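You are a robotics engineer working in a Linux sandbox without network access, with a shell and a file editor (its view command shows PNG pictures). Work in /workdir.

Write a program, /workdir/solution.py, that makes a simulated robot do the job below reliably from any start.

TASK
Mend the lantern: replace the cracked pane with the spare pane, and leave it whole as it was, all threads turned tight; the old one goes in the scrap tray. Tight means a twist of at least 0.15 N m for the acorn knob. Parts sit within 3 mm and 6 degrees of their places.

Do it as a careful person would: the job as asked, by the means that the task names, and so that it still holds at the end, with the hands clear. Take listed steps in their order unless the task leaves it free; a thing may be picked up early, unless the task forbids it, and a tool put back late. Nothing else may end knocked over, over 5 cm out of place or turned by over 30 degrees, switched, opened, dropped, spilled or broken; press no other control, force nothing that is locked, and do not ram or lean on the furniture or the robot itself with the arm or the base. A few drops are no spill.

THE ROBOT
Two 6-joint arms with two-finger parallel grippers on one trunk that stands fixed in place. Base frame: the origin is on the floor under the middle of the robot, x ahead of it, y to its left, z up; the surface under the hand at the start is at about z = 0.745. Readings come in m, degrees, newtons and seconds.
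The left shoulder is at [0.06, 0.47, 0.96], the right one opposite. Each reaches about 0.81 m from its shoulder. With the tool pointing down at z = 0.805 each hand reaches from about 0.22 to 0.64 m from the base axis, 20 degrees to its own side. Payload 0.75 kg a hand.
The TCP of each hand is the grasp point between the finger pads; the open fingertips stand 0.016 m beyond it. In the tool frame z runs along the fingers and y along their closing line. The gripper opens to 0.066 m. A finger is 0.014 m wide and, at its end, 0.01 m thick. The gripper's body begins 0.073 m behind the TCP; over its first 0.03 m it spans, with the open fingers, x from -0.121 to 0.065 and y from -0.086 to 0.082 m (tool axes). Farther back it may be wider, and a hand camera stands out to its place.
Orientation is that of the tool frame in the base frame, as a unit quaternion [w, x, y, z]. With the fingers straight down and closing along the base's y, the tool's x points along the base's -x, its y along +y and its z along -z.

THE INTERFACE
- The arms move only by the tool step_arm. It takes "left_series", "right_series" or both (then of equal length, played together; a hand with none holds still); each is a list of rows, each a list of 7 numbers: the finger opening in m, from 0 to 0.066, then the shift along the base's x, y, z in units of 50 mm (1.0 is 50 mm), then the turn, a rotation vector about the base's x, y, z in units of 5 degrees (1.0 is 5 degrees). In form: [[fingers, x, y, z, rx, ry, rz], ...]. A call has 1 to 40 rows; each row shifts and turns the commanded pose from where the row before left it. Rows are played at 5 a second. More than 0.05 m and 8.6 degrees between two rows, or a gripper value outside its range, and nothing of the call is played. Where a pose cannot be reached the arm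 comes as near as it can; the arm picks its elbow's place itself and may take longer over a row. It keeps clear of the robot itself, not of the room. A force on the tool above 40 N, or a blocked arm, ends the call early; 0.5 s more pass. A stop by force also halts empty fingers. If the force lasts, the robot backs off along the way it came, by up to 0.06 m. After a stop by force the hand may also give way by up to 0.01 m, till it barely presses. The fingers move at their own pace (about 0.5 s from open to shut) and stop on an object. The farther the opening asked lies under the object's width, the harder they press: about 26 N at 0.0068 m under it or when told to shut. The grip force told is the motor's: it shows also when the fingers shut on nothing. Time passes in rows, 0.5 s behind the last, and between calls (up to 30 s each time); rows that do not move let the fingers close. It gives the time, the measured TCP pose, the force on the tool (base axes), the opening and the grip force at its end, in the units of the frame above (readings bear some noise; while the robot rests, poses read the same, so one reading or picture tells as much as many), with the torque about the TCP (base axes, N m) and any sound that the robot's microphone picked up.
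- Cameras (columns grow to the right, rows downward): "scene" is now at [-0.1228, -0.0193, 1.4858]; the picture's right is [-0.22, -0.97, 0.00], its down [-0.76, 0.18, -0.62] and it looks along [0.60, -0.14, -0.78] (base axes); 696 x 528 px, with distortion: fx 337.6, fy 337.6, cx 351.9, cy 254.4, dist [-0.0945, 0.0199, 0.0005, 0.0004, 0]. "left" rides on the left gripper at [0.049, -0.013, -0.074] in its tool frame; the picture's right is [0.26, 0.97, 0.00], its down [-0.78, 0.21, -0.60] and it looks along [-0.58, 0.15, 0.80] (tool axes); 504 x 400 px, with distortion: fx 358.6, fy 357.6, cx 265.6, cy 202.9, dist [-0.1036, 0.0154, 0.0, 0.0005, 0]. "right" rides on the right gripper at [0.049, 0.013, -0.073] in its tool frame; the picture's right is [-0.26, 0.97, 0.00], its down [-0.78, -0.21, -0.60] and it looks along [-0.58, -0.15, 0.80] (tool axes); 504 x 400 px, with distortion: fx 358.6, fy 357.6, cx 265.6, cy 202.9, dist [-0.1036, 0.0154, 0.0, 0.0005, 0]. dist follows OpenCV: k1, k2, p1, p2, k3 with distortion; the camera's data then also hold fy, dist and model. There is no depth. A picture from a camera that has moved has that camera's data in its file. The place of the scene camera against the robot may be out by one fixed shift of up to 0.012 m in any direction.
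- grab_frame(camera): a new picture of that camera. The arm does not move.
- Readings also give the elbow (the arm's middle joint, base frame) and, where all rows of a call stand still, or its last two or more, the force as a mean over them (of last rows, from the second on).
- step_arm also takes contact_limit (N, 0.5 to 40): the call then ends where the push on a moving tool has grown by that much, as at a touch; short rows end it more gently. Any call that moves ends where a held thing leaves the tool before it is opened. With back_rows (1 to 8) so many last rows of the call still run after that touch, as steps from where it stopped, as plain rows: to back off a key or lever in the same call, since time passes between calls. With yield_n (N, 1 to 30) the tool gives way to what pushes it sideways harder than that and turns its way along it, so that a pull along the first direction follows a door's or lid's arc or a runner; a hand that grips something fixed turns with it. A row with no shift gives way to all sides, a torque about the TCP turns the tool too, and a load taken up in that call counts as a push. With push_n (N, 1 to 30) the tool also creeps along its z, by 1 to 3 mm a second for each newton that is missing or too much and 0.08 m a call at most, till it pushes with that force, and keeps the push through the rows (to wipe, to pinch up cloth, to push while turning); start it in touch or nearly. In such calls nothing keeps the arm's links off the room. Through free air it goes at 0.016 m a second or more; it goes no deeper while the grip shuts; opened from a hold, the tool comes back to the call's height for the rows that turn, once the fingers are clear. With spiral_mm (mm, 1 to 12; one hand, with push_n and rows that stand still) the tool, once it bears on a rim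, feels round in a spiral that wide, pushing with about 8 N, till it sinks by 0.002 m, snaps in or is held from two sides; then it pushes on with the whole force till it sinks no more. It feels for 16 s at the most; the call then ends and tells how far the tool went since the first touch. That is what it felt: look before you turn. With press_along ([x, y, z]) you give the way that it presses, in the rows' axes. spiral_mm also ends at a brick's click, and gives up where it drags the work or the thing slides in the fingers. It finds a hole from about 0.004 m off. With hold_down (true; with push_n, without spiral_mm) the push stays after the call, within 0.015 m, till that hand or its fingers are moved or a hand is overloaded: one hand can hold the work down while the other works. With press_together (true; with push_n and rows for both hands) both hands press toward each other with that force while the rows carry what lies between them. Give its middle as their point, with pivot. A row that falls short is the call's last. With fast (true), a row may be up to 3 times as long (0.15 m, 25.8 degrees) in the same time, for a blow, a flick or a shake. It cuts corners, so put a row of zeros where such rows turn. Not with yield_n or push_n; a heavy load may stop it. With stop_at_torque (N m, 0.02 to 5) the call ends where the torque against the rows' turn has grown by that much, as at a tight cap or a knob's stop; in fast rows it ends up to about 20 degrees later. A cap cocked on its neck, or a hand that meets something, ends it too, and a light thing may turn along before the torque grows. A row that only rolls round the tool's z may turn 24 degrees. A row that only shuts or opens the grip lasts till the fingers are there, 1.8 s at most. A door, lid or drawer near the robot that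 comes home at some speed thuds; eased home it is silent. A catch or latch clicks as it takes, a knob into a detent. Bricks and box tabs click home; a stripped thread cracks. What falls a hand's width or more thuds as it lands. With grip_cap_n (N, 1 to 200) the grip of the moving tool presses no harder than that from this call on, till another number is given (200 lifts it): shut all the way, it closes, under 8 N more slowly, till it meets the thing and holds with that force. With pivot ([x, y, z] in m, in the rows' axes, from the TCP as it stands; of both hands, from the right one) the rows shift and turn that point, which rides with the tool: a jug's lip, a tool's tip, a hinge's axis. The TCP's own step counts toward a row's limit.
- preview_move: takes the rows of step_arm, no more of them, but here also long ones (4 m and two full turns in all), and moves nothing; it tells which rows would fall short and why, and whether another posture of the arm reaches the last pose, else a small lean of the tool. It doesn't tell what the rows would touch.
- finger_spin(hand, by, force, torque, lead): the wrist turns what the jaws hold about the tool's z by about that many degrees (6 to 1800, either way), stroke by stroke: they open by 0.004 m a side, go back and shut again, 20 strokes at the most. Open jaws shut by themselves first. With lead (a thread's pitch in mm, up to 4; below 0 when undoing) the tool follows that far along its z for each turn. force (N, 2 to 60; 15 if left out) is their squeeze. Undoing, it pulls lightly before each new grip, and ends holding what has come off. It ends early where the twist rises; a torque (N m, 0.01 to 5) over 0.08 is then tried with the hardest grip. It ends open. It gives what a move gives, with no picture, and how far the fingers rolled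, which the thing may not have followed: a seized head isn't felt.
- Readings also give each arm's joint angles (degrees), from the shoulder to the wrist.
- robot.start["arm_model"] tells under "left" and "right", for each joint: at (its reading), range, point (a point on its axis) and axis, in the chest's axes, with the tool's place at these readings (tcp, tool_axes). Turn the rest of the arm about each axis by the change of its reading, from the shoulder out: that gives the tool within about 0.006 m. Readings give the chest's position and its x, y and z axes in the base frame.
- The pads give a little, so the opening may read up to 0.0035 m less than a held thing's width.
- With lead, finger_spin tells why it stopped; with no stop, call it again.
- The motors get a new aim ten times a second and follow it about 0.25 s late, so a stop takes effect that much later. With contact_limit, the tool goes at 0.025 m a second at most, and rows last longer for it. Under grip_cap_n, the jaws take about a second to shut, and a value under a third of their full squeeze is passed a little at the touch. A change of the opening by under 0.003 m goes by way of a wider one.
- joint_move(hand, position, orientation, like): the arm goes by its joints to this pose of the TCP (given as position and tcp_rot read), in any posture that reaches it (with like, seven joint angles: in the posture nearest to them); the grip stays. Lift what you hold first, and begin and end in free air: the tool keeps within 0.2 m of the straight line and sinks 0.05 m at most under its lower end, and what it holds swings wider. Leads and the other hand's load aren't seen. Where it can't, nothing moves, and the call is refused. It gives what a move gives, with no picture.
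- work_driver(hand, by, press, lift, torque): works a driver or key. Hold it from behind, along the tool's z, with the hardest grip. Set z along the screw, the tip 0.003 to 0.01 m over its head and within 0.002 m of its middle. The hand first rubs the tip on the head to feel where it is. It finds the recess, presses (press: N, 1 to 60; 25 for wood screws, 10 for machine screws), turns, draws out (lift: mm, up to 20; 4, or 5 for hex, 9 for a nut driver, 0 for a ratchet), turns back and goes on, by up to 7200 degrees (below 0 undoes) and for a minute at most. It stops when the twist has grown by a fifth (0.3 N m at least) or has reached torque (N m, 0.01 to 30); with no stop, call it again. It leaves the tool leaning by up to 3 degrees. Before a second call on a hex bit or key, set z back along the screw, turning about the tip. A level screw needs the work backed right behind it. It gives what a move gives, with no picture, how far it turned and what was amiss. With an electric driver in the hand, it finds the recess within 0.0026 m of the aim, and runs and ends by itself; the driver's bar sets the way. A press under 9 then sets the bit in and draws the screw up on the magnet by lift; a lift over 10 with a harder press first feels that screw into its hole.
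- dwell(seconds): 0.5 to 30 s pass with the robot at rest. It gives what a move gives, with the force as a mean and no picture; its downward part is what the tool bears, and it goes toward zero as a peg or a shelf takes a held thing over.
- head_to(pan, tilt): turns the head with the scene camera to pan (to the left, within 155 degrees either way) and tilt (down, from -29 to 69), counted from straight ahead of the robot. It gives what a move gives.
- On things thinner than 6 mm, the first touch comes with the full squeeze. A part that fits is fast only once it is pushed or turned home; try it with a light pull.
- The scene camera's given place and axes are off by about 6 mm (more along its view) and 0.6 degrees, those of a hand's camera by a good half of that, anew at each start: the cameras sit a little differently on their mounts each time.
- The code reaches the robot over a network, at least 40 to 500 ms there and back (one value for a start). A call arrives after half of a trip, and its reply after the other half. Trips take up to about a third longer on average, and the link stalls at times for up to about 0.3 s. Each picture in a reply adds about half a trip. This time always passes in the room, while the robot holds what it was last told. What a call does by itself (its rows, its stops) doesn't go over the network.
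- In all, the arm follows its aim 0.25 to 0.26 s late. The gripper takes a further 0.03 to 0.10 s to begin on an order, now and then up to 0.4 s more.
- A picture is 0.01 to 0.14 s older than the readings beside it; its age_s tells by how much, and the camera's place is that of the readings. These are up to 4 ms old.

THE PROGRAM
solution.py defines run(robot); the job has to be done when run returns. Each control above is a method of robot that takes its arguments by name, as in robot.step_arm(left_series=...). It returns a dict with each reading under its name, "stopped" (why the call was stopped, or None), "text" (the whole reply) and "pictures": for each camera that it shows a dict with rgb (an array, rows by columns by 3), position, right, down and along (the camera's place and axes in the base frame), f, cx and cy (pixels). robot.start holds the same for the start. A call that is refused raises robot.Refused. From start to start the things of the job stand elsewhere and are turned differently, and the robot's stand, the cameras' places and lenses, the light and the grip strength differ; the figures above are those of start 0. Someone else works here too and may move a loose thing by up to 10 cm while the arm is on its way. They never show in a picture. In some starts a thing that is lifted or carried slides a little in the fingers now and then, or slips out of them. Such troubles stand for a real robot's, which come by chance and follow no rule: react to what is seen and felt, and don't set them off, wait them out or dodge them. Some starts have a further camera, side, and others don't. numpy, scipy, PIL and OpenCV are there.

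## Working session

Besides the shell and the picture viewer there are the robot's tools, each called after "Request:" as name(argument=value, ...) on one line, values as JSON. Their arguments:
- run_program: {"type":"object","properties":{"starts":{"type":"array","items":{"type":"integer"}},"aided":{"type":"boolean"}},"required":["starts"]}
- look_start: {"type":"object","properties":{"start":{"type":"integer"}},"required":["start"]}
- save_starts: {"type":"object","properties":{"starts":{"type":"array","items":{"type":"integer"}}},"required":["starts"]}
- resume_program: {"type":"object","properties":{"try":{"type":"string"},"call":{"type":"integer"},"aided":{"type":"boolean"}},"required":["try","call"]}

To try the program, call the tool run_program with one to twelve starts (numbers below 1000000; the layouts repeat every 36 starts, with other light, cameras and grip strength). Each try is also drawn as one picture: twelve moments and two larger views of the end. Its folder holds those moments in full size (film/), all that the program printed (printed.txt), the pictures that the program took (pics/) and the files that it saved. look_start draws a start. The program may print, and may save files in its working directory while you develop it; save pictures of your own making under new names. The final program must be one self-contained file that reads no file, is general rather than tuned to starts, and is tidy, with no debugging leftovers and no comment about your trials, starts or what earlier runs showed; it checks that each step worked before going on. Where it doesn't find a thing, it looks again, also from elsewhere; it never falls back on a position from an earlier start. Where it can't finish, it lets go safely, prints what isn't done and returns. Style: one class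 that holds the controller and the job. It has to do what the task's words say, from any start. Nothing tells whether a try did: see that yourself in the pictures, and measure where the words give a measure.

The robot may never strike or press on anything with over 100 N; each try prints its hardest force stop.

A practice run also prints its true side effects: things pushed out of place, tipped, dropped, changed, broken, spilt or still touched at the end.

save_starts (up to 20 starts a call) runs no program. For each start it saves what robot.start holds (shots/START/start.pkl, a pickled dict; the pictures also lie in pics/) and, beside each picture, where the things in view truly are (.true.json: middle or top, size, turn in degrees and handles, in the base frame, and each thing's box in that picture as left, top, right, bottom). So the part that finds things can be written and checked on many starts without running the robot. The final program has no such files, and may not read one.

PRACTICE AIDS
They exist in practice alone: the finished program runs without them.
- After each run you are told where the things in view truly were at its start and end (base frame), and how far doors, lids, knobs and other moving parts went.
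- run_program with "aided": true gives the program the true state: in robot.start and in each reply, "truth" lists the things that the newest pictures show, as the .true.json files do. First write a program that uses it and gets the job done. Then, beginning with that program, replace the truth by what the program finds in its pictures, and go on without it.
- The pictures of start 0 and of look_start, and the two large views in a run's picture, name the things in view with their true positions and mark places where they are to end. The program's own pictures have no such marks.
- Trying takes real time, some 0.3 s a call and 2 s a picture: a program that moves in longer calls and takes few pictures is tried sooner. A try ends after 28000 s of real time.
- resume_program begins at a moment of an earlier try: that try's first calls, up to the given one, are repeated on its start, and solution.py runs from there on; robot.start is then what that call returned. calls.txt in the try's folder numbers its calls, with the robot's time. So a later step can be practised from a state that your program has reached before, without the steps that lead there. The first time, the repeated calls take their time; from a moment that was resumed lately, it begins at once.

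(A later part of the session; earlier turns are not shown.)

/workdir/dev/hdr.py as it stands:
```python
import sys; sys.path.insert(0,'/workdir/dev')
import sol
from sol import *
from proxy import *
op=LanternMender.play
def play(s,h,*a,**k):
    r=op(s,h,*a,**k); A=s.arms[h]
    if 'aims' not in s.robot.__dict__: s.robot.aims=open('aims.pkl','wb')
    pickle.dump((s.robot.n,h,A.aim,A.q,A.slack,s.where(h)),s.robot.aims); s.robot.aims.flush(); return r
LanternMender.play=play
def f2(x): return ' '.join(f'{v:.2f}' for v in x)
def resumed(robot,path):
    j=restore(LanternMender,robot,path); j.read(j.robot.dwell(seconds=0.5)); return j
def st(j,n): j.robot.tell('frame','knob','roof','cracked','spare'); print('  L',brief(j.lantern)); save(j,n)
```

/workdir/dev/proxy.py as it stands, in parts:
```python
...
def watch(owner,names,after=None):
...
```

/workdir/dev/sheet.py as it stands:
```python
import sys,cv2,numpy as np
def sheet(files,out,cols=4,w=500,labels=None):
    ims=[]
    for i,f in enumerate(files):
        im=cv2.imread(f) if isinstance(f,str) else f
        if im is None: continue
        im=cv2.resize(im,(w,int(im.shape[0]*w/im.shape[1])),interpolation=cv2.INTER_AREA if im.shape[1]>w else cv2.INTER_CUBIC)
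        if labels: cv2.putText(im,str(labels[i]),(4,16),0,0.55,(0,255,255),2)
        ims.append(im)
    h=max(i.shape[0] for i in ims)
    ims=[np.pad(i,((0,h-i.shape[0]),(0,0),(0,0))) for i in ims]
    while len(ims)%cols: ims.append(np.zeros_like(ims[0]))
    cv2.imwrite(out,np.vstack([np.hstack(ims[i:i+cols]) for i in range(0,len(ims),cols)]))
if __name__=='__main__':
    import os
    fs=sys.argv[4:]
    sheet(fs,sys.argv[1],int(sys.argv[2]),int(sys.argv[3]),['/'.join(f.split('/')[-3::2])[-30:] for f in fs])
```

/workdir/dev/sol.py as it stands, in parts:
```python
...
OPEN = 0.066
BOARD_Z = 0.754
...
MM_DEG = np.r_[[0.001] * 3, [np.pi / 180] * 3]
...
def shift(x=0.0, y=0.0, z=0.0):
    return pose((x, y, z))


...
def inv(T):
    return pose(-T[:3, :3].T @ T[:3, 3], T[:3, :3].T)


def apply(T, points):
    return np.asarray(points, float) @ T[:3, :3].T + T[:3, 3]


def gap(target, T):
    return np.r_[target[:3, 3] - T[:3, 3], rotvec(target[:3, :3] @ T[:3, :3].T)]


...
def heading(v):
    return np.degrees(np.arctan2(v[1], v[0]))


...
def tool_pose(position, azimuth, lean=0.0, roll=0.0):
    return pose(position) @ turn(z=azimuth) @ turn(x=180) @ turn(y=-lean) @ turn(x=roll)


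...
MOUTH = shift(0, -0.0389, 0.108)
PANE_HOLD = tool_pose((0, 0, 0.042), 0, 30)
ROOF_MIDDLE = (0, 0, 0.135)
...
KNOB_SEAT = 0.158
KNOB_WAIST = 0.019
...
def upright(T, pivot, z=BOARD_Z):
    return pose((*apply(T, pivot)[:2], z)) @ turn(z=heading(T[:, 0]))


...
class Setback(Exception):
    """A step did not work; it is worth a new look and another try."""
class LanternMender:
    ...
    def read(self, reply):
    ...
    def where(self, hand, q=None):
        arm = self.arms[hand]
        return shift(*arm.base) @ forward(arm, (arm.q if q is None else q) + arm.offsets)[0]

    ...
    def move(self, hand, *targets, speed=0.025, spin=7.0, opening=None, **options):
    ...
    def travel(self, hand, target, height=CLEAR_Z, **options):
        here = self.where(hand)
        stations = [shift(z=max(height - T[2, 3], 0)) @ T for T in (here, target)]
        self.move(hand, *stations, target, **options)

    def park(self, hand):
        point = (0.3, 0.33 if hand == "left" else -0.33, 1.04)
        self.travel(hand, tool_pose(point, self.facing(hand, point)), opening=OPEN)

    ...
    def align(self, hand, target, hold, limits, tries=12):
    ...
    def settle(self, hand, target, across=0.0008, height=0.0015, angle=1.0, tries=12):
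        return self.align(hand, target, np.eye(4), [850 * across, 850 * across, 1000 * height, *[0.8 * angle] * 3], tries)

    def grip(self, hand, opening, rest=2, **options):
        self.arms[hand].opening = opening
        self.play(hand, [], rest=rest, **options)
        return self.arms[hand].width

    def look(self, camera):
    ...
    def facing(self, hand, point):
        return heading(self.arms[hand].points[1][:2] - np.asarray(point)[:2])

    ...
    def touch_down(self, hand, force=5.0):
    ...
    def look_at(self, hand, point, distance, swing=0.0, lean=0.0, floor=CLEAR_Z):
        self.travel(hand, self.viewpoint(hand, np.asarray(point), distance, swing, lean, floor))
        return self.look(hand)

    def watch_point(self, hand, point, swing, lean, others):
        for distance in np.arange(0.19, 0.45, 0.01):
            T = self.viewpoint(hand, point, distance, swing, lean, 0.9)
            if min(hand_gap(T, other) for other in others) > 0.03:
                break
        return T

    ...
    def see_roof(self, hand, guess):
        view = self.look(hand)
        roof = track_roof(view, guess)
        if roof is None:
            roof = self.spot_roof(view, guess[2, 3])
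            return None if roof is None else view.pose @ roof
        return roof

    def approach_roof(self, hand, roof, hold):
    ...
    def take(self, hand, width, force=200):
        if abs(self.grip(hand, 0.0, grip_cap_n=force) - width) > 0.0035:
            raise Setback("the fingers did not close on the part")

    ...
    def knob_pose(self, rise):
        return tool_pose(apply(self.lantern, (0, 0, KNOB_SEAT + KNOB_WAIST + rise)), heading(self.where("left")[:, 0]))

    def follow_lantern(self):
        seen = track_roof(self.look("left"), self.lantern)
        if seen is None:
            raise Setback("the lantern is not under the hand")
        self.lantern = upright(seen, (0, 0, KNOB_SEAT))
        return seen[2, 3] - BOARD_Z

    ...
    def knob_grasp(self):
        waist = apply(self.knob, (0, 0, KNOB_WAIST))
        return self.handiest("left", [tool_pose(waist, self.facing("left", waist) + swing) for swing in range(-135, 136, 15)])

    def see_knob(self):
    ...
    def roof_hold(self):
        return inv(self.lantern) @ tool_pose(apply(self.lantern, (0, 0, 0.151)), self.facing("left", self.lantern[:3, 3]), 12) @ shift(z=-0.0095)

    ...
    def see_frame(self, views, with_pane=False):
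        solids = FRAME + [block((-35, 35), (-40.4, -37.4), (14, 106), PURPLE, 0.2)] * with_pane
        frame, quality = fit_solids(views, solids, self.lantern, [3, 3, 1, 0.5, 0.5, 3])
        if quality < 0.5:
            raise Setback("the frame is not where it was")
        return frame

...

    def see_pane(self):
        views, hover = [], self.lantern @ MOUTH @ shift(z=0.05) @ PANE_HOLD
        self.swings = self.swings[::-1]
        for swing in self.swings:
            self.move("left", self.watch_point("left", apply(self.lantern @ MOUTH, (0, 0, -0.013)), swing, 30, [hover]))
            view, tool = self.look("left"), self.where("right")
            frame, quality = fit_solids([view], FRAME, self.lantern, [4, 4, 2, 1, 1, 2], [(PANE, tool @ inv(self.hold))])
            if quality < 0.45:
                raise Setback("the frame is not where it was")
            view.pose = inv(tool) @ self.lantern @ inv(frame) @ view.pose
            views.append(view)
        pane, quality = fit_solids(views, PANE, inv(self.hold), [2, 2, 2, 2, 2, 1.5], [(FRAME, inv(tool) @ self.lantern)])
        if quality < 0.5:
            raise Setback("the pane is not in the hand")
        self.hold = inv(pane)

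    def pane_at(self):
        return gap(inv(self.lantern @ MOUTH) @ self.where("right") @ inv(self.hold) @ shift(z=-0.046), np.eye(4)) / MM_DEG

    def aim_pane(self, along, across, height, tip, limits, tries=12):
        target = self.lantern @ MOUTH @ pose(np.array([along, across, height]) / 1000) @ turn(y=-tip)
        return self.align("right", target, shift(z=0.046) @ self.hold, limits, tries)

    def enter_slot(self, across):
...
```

View /workdir/dev/a.png

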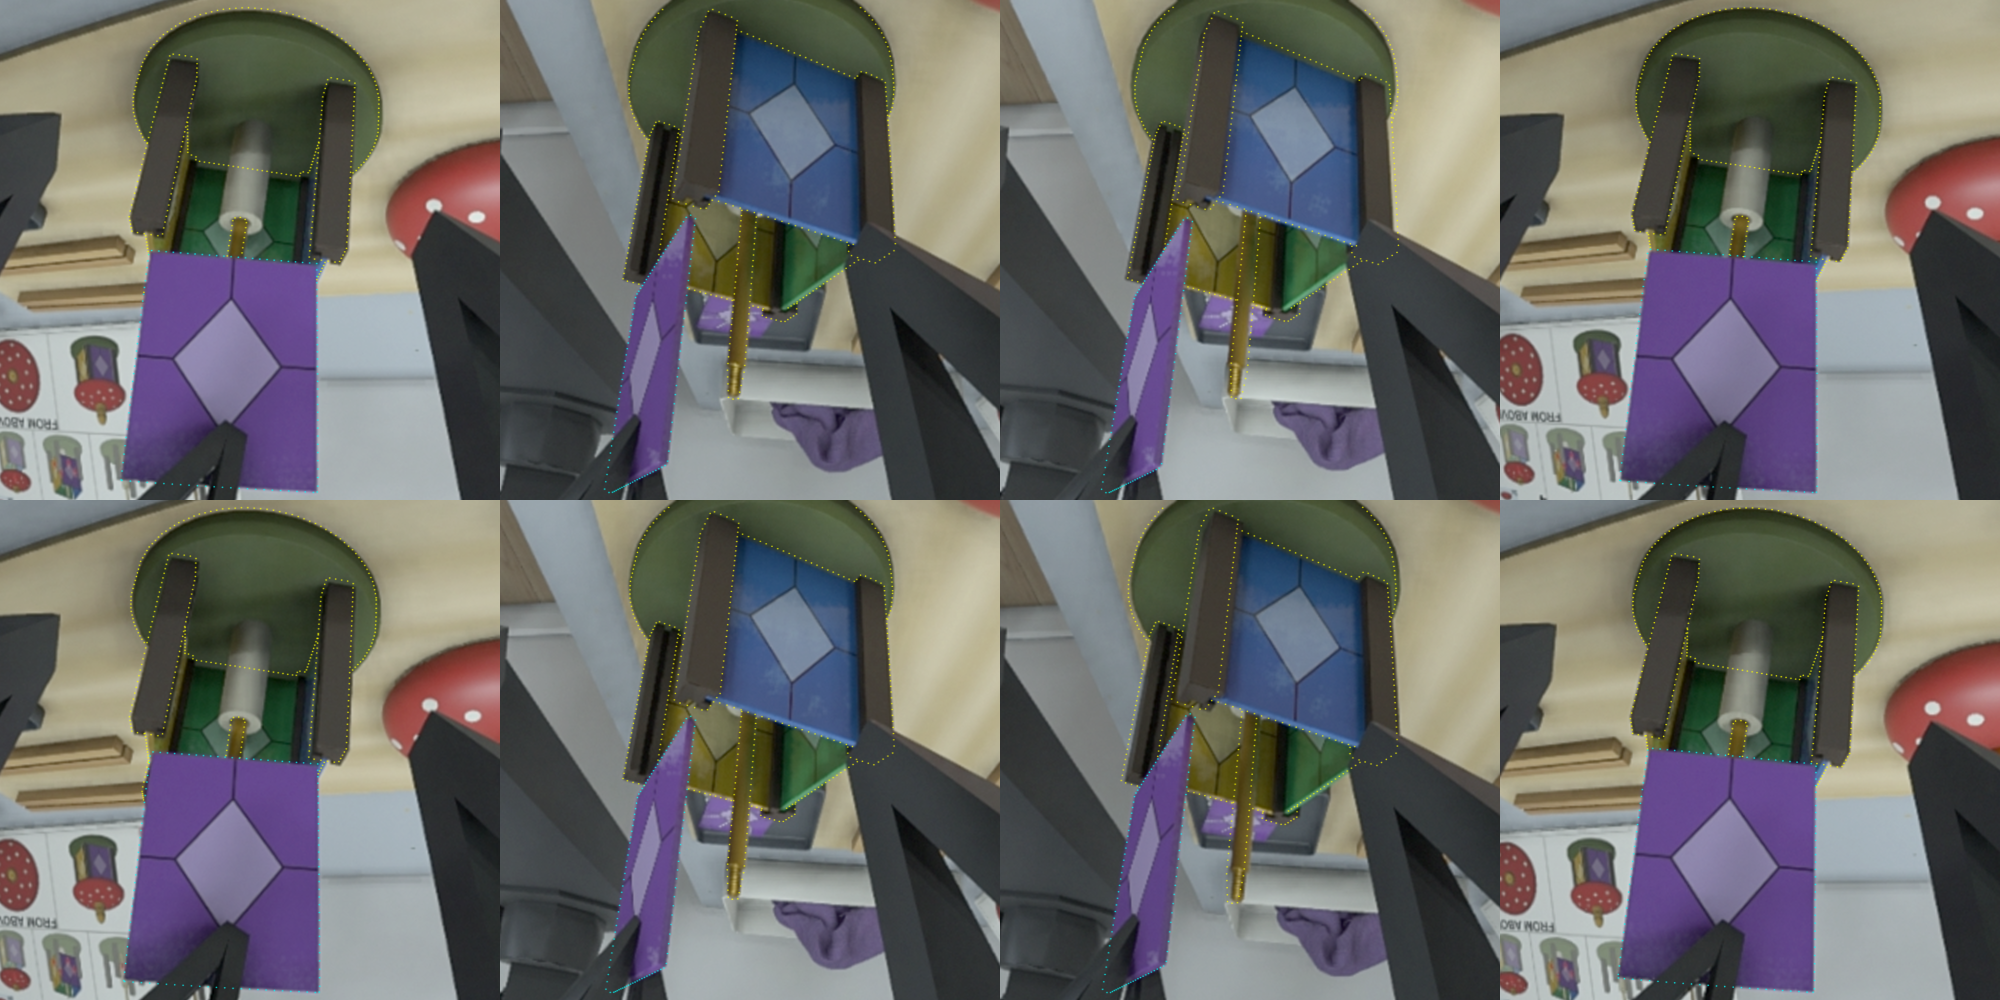

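```bash
cd /workdir/dev; python3 - <<'E'
s=open('sol.py').read()
s+='''
    def lift_pane(self, height):
        along, across, _, _, tip, _ = self.pane_at()
        self.aim_pane(along, across, height, -tip, [1.5, 1.5, 2, 2, 2, 1], 4)

    def insert_pane(self):
        hand = "right"
        self.travel(hand, self.lantern @ MOUTH @ shift(z=0.066) @ self.hold, 1.03)
        self.aim_pane(1, 0, 14, 5, [2, 2, 2, 1, 1, 1])
        self.swings = (-50, 25)
        self.travel("left", self.watch_pane(self.swings[1]))
        for across in (0.4, 0.4, 1.0, -0.2, 0.4, 1.5, -0.7, 0.4):
            if self.enter_slot(across):
                break
            self.lift_pane(10)
        else:
            raise Setback("the pane does not go into its grooves")
        for height in (-11, -20, -35, -55, -75, -90):
            self.aim_pane(0.2, 0.4, height, 0, [1, 1, 3, 1, 0.6, 0.6], 4)
        self.touch_down(hand)
        self.grip(hand, 0.016, rest=3)
        self.move(hand, shift(z=0.04) @ self.where(hand), speed=0.01)
        self.look("left")
        self.park("left")
        self.look_at(hand, apply(self.lantern, (0, 0, 0.1)), 0.2, 30, 15)
        self.park(hand)

    def fit_roof(self):
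        hand, hold = "left", self.roof_hold()
        views = []
        for rise in (0.09, 0.03):
            self.travel(hand, shift(z=rise) @ self.lantern @ hold, 0.93, opening=OPEN)
            views.append(self.look(hand))
        self.lantern = upright(self.see_frame(views, True), (0, 0, KNOB_SEAT))
        hold = self.roof_hold()
        self.roof = self.approach_roof(hand, upright(self.roof, ROOF_MIDDLE, self.roof[2, 3]), hold)
        self.take(hand, 0.0305)
        self.move(hand, shift(z=0.03) @ self.where(hand))
        self.travel(hand, shift(z=0.075) @ self.lantern @ hold, (self.lantern @ hold)[2, 3] + 0.085)
        for rise in (0.065, 0.045):
            hold = inv(self.see_roof(hand, self.where(hand) @ inv(hold))) @ self.where(hand)
            self.align(hand, self.lantern @ shift(z=0.14 + rise), shift(z=-0.14) @ hold, [0.6, 0.6, 2, 0.8, 0.8, 1])
        for rise in (0.04, 0.035, 0.03, 0.025, 0.02, 0.012, 0.005):
            self.align(hand, self.lantern @ shift(z=0.14 + rise), shift(z=-0.14) @ hold, [0.8, 0.8, 1.5, 1, 1, 1], 3)
            if (self.where(hand) @ inv(hold))[2, 3] > BOARD_Z + rise + 0.004:
                break
        self.touch_down(hand)
        self.look(hand)
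        self.grip(hand, 0.05, rest=3)
        self.move(hand, shift(z=0.05) @ self.where(hand))
        return self.see_roof(hand, self.lantern)
'''
s=s.replace('''        views, hover = [], self.lantern @ MOUTH @ shift(z=0.05) @ PANE_HOLD
''','''        views = []
''')
s=s.replace('''self.move("left", self.watch_point("left", apply(self.lantern @ MOUTH, (0, 0, -0.013)), swing, 30, [hover]))''','''self.move("left", self.watch_pane(swing))''')
s=s.replace('''    def see_pane(self):''','''    def watch_pane(self, swing):
        mouth = self.lantern @ MOUTH
        return self.watch_point("left", apply(mouth, (0, 0, -0.013)), swing, 30, [mouth @ shift(z=z) @ PANE_HOLD for z in (0.05, 0, -0.048)])

    def see_pane(self):''')
open('sol.py','w').write(s)
E
cd /workdir; cat > solution.py <<'E'
import sys; sys.path.insert(0,'/workdir/dev')
from hdr import *
watch(LanternMender,'see_roof see_frame enter_slot fit_roof')
def run(robot):
    j=resumed(robot,'/workdir/runs/026_start25/state_watched.pkl'); r=j.robot; A=j.arms['right']
    oa=j.aim_pane
    def aim(*a): n=r.n; k=oa(*a); print('    aim',a[:4],k,r.n-n,'|',f2(j.pane_at()),'Fz',A.force[2]); return k
    j.aim_pane=aim
    j.insert_pane(); del j.aim_pane; st(j,'inserted')
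    ol=j.align
    def al(h,t,hold,*a): n=r.n; k=ol(h,t,hold,*a); print('    align',k,r.n-n,'|',f2(gap(j.where(h)@inv(hold),t)/MM_DEG),'z',round(t[2,3]*1e3),'Fz',j.arms[h].force[2]); return k
    j.align=al
    j.fit_roof(); del j.align; st(j,'roofed')
E
```

```text
(no output)
```

Request:
resume_program(try="026_start25", call=246, aided=true)

```text
start 25: the program ran to its end; ended at 592 s after 102 calls; force stops 0; side effects: none; picture: runs/032_start25/film.png
truly, at the start (base frame, m): lantern frame middle [0.358, -0.122, 0.838], turned -94.0 degrees; spare pane middle [0.448, -0.224, 0.8], turned -92.0 degrees; green pane middle [0.397, -0.124, 0.814], turned 86.0 degrees; blue pane middle [0.361, -0.083, 0.814], turned 176.0 degrees; toadstool roof middle [0.358, -0.122, 0.887], turned -94.0 degrees; acorn knob middle [0.358, -0.122, 0.928], turned -94.0 degrees; cracked pane middle [0.319, -0.119, 0.814], turned -94.0 degrees; scrap tray top [0.324, -0.285, 0.758], turned -92.0 degrees; lantern project board middle [0.415, -0.108, 0.756], turned -92.0 degrees; scrap tray middle [0.324, -0.285, 0.763], turned -92.0 degrees; purple t-shirt middle [0.431, -0.588, 0.783]; laundry tray middle [0.427, -0.58, 0.772], turned -90.0 degrees; folded green t-shirt middle [0.407, 0.355, 0.776], turned -89.0 degrees
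truly, at the end (base frame, m): lantern frame middle [0.333, -0.013, 0.838], turned -119.0 degrees; yellow pane middle [0.315, -0.047, 0.814], turned -29.0 degrees; green pane middle [0.367, -0.032, 0.814], turned 61.0 degrees; blue pane middle [0.351, 0.022, 0.814], turned 152.0 degrees; toadstool roof middle [0.332, -0.012, 0.887], turned -129.0 degrees; acorn knob middle [0.296, 0.152, 0.77], turned 134.0 degrees; cracked pane middle [0.308, -0.299, 0.759], turned 164.0 degrees; scrap tray top [0.323, -0.285, 0.758], turned -92.0 degrees; lantern project board middle [0.415, -0.107, 0.756], turned -92.0 degrees; scrap tray middle [0.323, -0.285, 0.763], turned -92.0 degrees; purple t-shirt middle [0.431, -0.588, 0.783]; laundry tray middle [0.427, -0.58, 0.772], turned -90.0 degrees; folded green t-shirt middle [0.407, 0.355, 0.776], turned -89.0 degrees; folded green t-shirt middle [0.417, 0.359, 0.755], turned -91.0 degrees
```

```bash
cd /workdir; dev/tr | cut -c1-170; cd runs/032*; python3 ../../dev/sheet.py ../../dev/a.png 4 500 $(ls $PWD/c*.png | tail -11)
```

```text
#247 456.0 L dwellseconds=0.5 p=179.0 65.7 941.7 F=1 5 -0 Tz=-0.03 w=65.9 gf=0 
    aim (1, 0, 14, 5) True 2 | 1.38 0.20 12.96 -0.04 -5.11 -0.08 Fz -2.7
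    aim (1.2, 0.4, 8, 5) True 3 | 1.39 0.64 7.90 -0.51 -4.68 -0.16 Fz 1.9
    aim (1.2, 0.4, 6, 5) True 2 | 1.80 0.68 6.45 -0.58 -4.92 0.04 Fz 0.9
    aim (1.2, 0.4, 3, 5) False 3 | 0.99 -0.78 3.00 -0.91 -4.56 0.07 Fz 0.3
    aim (1, 0.4, 0, 5) True 2 | 1.02 0.52 0.58 -0.81 -4.45 0.20 Fz 2.6
    aim (-0.2, 0.4, -1, 5) True 1 | 0.59 0.58 -0.65 -0.87 -4.28 0.11 Fz 2.1
    aim (0, 0.4, -4, 5) True 2 | -0.00 0.45 -3.80 -0.84 -4.03 0.08 Fz 2.5
    aim (0, 0.4, -7, 3) True 1 | 0.61 0.81 -7.19 -0.84 -4.03 0.07 Fz 0.8
  > enter_slot = True
    aim (0.2, 0.4, -11, 0) True 1 | -0.02 0.46 -11.98 -0.01 -0.11 -0.16 Fz -1.6
    aim (0.2, 0.4, -20, 0) False 4 | -0.33 0.72 -18.04 0.01 0.74 -0.08 Fz 1.2
    aim (0.2, 0.4, -35, 0) True 1 | -0.70 0.44 -34.15 0.11 0.47 0.21 Fz 3.4
    aim (0.2, 0.4, -55, 0) True 1 | -0.27 0.18 -55.08 -0.09 0.46 -0.16 Fz 1.6
    aim (0.2, 0.4, -75, 0) True 1 | 0.42 0.32 -76.27 -0.03 0.15 -0.09 Fz 2.3
    aim (0.2, 0.4, -90, 0) False 4 | 2.69 -0.11 -93.49 0.11 -0.79 0.41 Fz -0.6
   TRUE lantern frame [335, -14, 838] y-117.0 t0 | spare pane [300, 3, 814] y-118.0 t0 | toadstool roof [464, 111, 779] y-130.0 t0 | acorn knob [296, 152, 770] y134.0 t0 
  L [332.4 -15.0 753.3 y-117.6 t0.4]
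STATE inserted 300
  > see_frame = [329.6 -11.7 753.6 y-117.0 t0.2]
  > see_roof = [456.4 113.6 645.0 y-129.7 t0.2]
    align True 5 | -0.31 -0.30 -0.54 0.26 0.53 -0.11 z 805 Fz 0.6
#312 546.8 L 2 grip_cap_n=200 p=461.6 108.9 811.1 F=-0 0 0 Tz=-0.07 w=29.9 gf=33 
  > see_roof = [329.5 -13.4 836.2 y-117.5 t1.2]
    align True 5 | 0.58 0.16 -1.04 0.26 -0.03 0.26 z 959 Fz -0.7
  > see_roof = [330.0 -11.0 818.0 y-116.7 t0.2]
    align True 1 | 0.40 -0.46 1.52 -0.21 -0.05 0.17 z 939 Fz 0.9
    align True 2 | 0.05 -0.12 0.73 -0.21 -0.05 0.15 z 934 Fz 0.2
    align True 2 | 0.35 -0.81 0.22 -0.27 -0.14 0.14 z 929 Fz 1.0
    align False 3 | 0.34 0.26 -1.87 -0.21 -0.04 0.11 z 924 Fz 0.0
    align True 2 | 0.32 0.17 1.13 -0.21 -0.04 0.11 z 919 Fz 1.0
    align True 2 | 0.11 0.39 -0.27 -0.27 -0.13 0.09 z 914 Fz 0.4
    align True 2 | 0.04 0.62 -0.39 -0.60 -0.19 0.15 z 906 Fz 0.8
    align True 2 | -0.11 -0.00 -0.70 -0.76 -0.23 0.13 z 899 Fz 1.1
  > see_roof = [326.4 -9.8 753.7 y-129.1 t0.1]
  > fit_roof = [326.4 -9.8 753.7 y-129.1 t0.1]
   TRUE lantern frame [333, -13, 838] y-119.0 t0 | spare pane [298, 7, 814] y-118.0 t0 | toadstool roof [332, -12, 887] y-129.0 t0 | acorn knob [296, 152, 770] y134.0 t0 
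  L [329.1 -11.5 754.0 y-117.0 t0.0]
STATE roofed 348
```

View /workdir/dev/a.png

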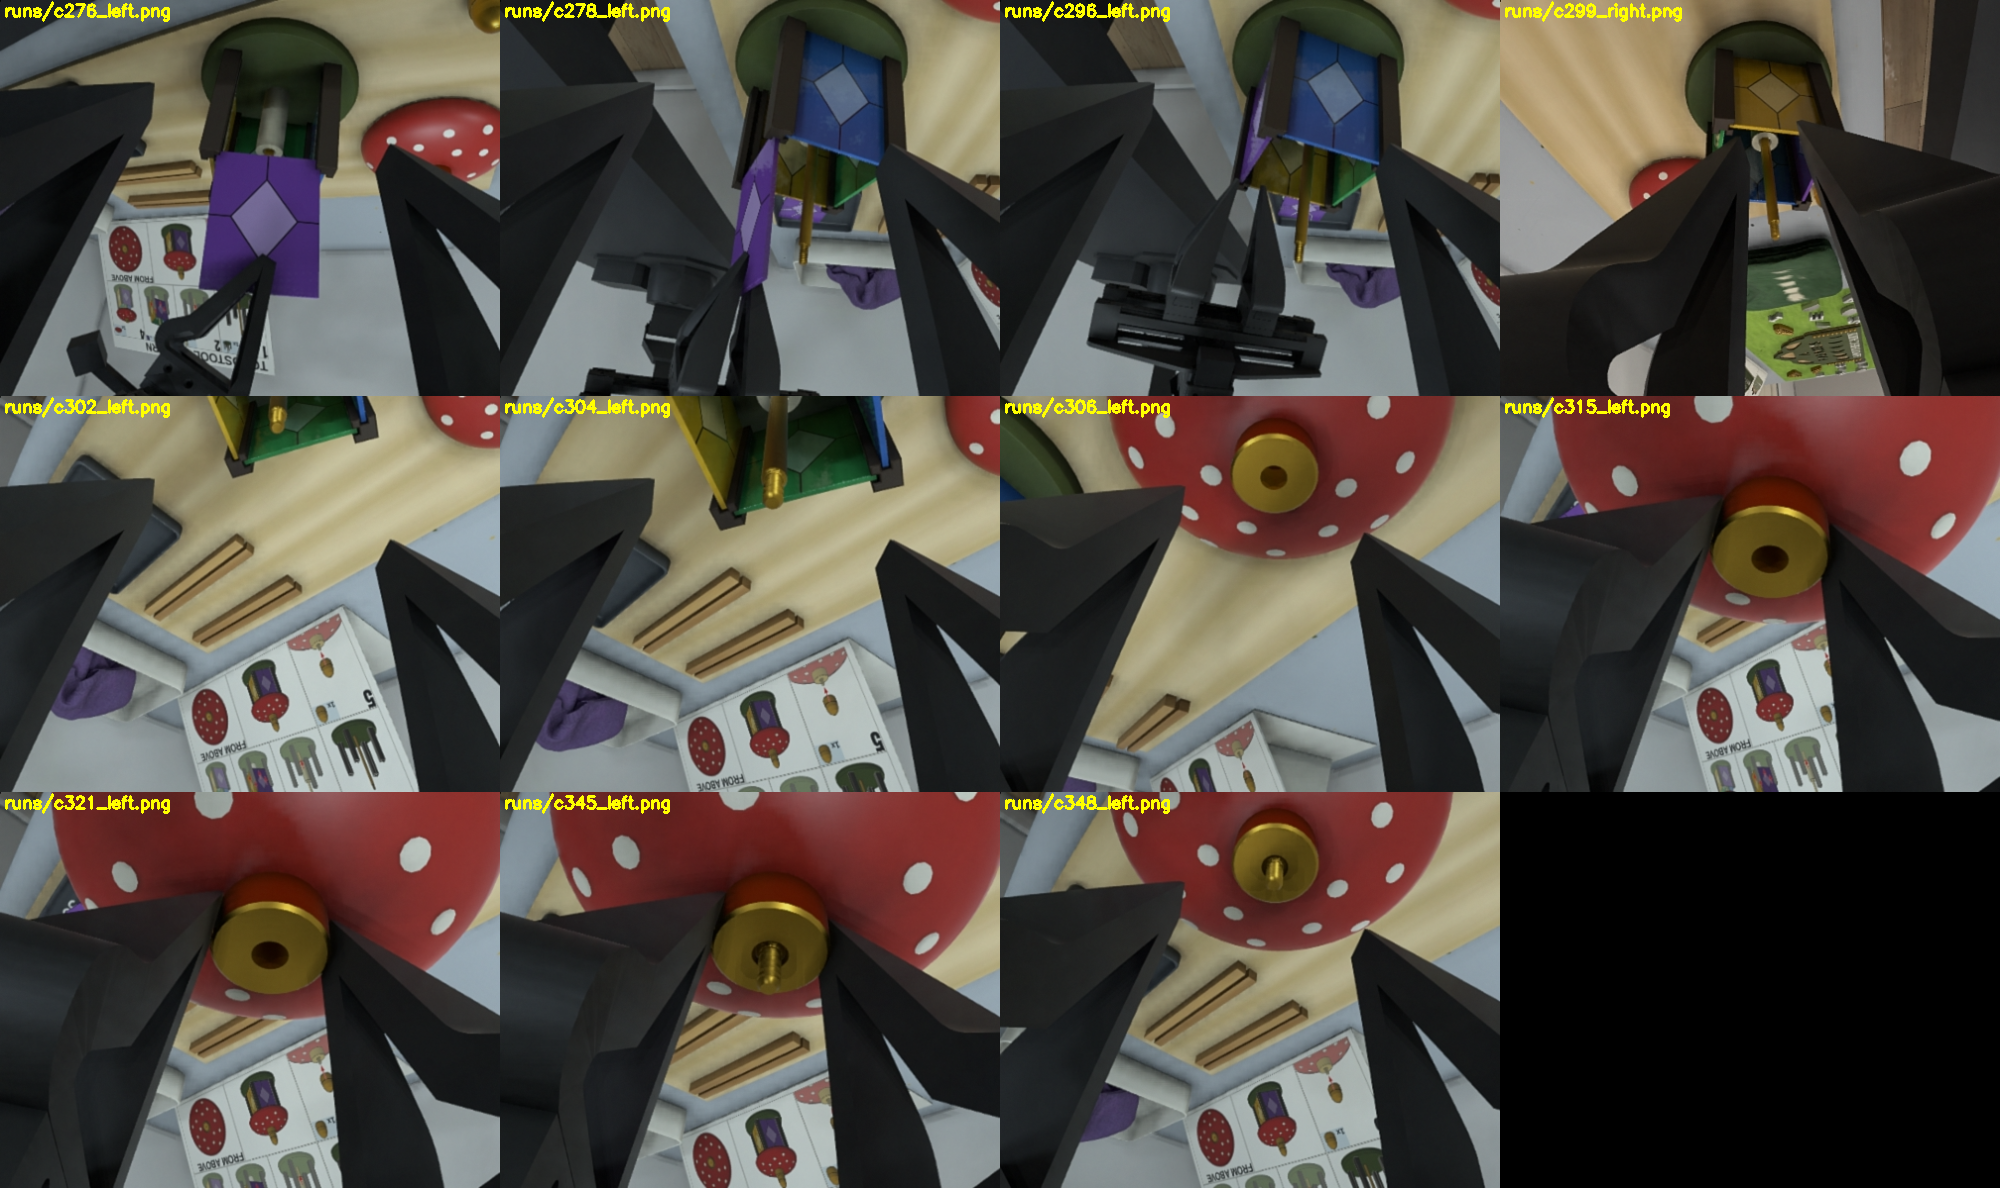

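```bash
cd /workdir/dev; python3 - <<'E'
s=open('sol.py').read()
s=s.replace('''        return inv(self.lantern) @ tool_pose(apply(self.lantern, (0, 0, 0.151)), self.facing("left", self.lantern[:3, 3]), 12) @ shift(z=-0.0095)''',
'''        azimuth = self.facing("left", self.lantern[:3, 3]) - heading(self.lantern[:, 0])
        return tool_pose((0, 0, 0.151), 45 * (azimuth // 45 + 0.5), 12) @ shift(z=-0.0095)''')
s=s.replace("self.take(hand, 0.0305)","self.take(hand, 0.029)")
s=s.replace('''            self.aim_pane(0.2, 0.4, height, 0, [1, 1, 3, 1, 0.6, 0.6], 4)''','''            self.aim_pane(0.2, 0.4, height, 0, [1.2, 1.2, 3.5, 1, 0.8, 0.8], 3)''')
s+='''
    def take_knob(self):
        hand = "left"
        hold = inv(self.knob) @ self.knob_grasp()
        self.travel(hand, shift(z=0.04) @ self.knob @ hold, opening=0.05)
        self.knob = self.see_knob()
        self.settle(hand, shift(z=0.025) @ self.knob @ hold, across=0.002, height=0.003)
        self.knob = self.see_knob()
        self.settle(hand, self.knob @ hold)
        self.look(hand)
        self.take(hand, 0.024)
        self.hold = inv(self.knob) @ self.where(hand)
        self.move(hand, shift(z=0.03) @ self.where(hand))
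        self.look(hand)
        self.travel(hand, tool_pose(apply(self.lantern, (0, 0, KNOB_SEAT + KNOB_WAIST + 0.04)), self.facing(hand, self.lantern[:3, 3])), 1.0)
        self.follow_lantern()
        self.settle(hand, self.knob_pose(0.02))
        self.follow_lantern()
'''
open('sol.py','w').write(s)
E
cd /workdir; cat > solution.py <<'E'
import sys; sys.path.insert(0,'/workdir/dev')
from hdr import *
watch(LanternMender,'see_roof see_frame enter_slot fit_roof see_knob follow_lantern')
def run(robot):
    j=resumed(robot,'/workdir/runs/026_start25/state_watched.pkl'); r=j.robot; A=j.arms['right']
    j.insert_pane(); st(j,'inserted')
    j.lantern=upright(j.fit_roof(),ROOF_MIDDLE); st(j,'roofed')
    for sw,lean in((0,45),(35,45)): j.look_at('right',apply(j.lantern,(0,0,0.07)),0.25,sw,lean,0.88)
    j.park('right')
    j.take_knob(); st(j,'hover')
E
```

```text
(no output)
```

Request:
resume_program(try="026_start25", call=246, aided=true)

```text
start 25: the program ran to its end; ended at 706 s after 190 calls; force stops 0; side effects: lantern knob is still touched; picture: runs/033_start25/film.png
truly, at the start (base frame, m): lantern frame middle [0.358, -0.122, 0.838], turned -94.0 degrees; spare pane middle [0.448, -0.224, 0.8], turned -92.0 degrees; green pane middle [0.397, -0.124, 0.814], turned 86.0 degrees; blue pane middle [0.361, -0.083, 0.814], turned 176.0 degrees; toadstool roof middle [0.358, -0.122, 0.887], turned -94.0 degrees; acorn knob middle [0.358, -0.122, 0.928], turned -94.0 degrees; cracked pane middle [0.319, -0.119, 0.814], turned -94.0 degrees; scrap tray top [0.324, -0.285, 0.758], turned -92.0 degrees; lantern project board middle [0.415, -0.108, 0.756], turned -92.0 degrees; scrap tray middle [0.324, -0.285, 0.763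], turned -92.0 degrees; purple t-shirt middle [0.431, -0.588, 0.783]; laundry tray middle [0.427, -0.58, 0.772], turned -90.0 degrees; folded green t-shirt middle [0.407, 0.355, 0.776], turned -89.0 degrees
truly, at the end (base frame, m): lantern frame middle [0.33, -0.012, 0.838], turned -122.0 degrees; yellow pane middle [0.31, -0.045, 0.814], turned -31.0 degrees; green pane middle [0.363, -0.032, 0.814], turned 59.0 degrees; blue pane middle [0.35, 0.021, 0.814], turned 148.0 degrees; toadstool roof middle [0.33, -0.011, 0.887], turned -120.0 degrees; acorn knob middle [0.329, -0.01, 0.948], turned 112.0 degrees; cracked pane middle [0.308, -0.299, 0.759], turned 164.0 degrees; scrap tray top [0.323, -0.285, 0.758], turned -92.0 degrees; lantern project board middle [0.415, -0.108, 0.756], turned -92.0 degrees; scrap tray middle [0.323, -0.285, 0.763], turned -92.0 degrees; folded green t-shirt middle [0.407, 0.355, 0.776], turned -89.0 degrees; folded green t-shirt middle [0.417, 0.359, 0.755], turned -91.0 degrees
```

```bash
cd /workdir; dev/tr | cut -c1-200; cd runs/033*; python3 ../../dev/sheet.py ../../dev/a.png 4 500 $(ls $PWD/c*.png | tail -8); tail -3 calls.txt | cut -c1-200
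```

```text
#247 456.0 L dwellseconds=0.5 p=179.0 65.7 941.7 F=1 5 -0 Tz=-0.03 w=65.9 gf=0 
  > enter_slot = False
  > enter_slot = True
   TRUE lantern frame [333, -13, 838] y-119.0 t0 | spare pane [298, 5, 814] y-120.0 t0 | toadstool roof [464, 111, 779] y-130.0 t0 | acorn knob [296, 152, 770] y134.0 t0 | cracked pane [308,
  L [332.4 -15.0 753.3 y-117.6 t0.4]
STATE inserted 350
  > see_frame = [326.7 -10.6 752.9 y-119.0 t0.1]
  > see_roof = [456.3 113.6 645.0 y-129.7 t0.2]
#365 610.8 L 2 grip_cap_n=200 p=461.3 109.1 811.1 F=-4 2 0 Tz=-0.03 w=28.7 gf=33 
  > see_roof = [326.7 -14.6 834.4 y-119.0 t1.3]
  > see_roof = [326.4 -10.2 817.9 y-119.0 t0.3]
  > see_roof = [323.5 -8.3 752.6 y-119.9 t0.1]
  > fit_roof = [323.5 -8.3 752.6 y-119.9 t0.1]
   TRUE lantern frame [330, -12, 838] y-122.0 t0 | spare pane [297, 9, 814] y-122.0 t0 | toadstool roof [330, -11, 887] y-120.0 t0 | acorn knob [296, 152, 770] y134.0 t0 | cracked pane [308,
  L [323.8 -8.2 754.0 y-119.9 t0.0]
STATE roofed 404
#407 665.0 R 17 p=229.2 -123.6 905.4 F=-1 1 -1 Tz=0.04 w=65.6 gf=0 right hand out of reach, approached as far as the arm can: row 2 (row 2: the arm can't take that pose from this posture; sh
#409 672.3 R 35 p=263.2 -471.0 1443.0 F=-3 -1 -2 Tz=0.09 w=65.6 gf=0 right hand out of reach, approached as far as the arm can: row 31 (row 31: joint 5 at its end (1 is at the shoulder); sho
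  > see_knob = [289.0 154.5 752.9 y0.0 t0.0]
  > see_knob = [288.8 154.6 753.2 y0.0 t0.0]
#430 697.8 L 2 grip_cap_n=200 p=292.4 145.7 776.5 F=2 -3 -0 Tz=-0.04 w=24.5 gf=33 
  > follow_lantern = -0.0005786
  > follow_lantern = 0.0001516
   TRUE lantern frame [330, -12, 838] y-122.0 t0 | spare pane [297, 9, 814] y-122.0 t0 | toadstool roof [330, -11, 887] y-120.0 t0 | acorn knob [329, -10, 948] y112.0 t1 | cracked pane [308,
  L [324.0 -9.0 754.0 y-119.8 t0.0]
STATE hover 436
434 704.0 s grab_frame
435 705.6 s step_arm
436 705.8 s grab_frame
```

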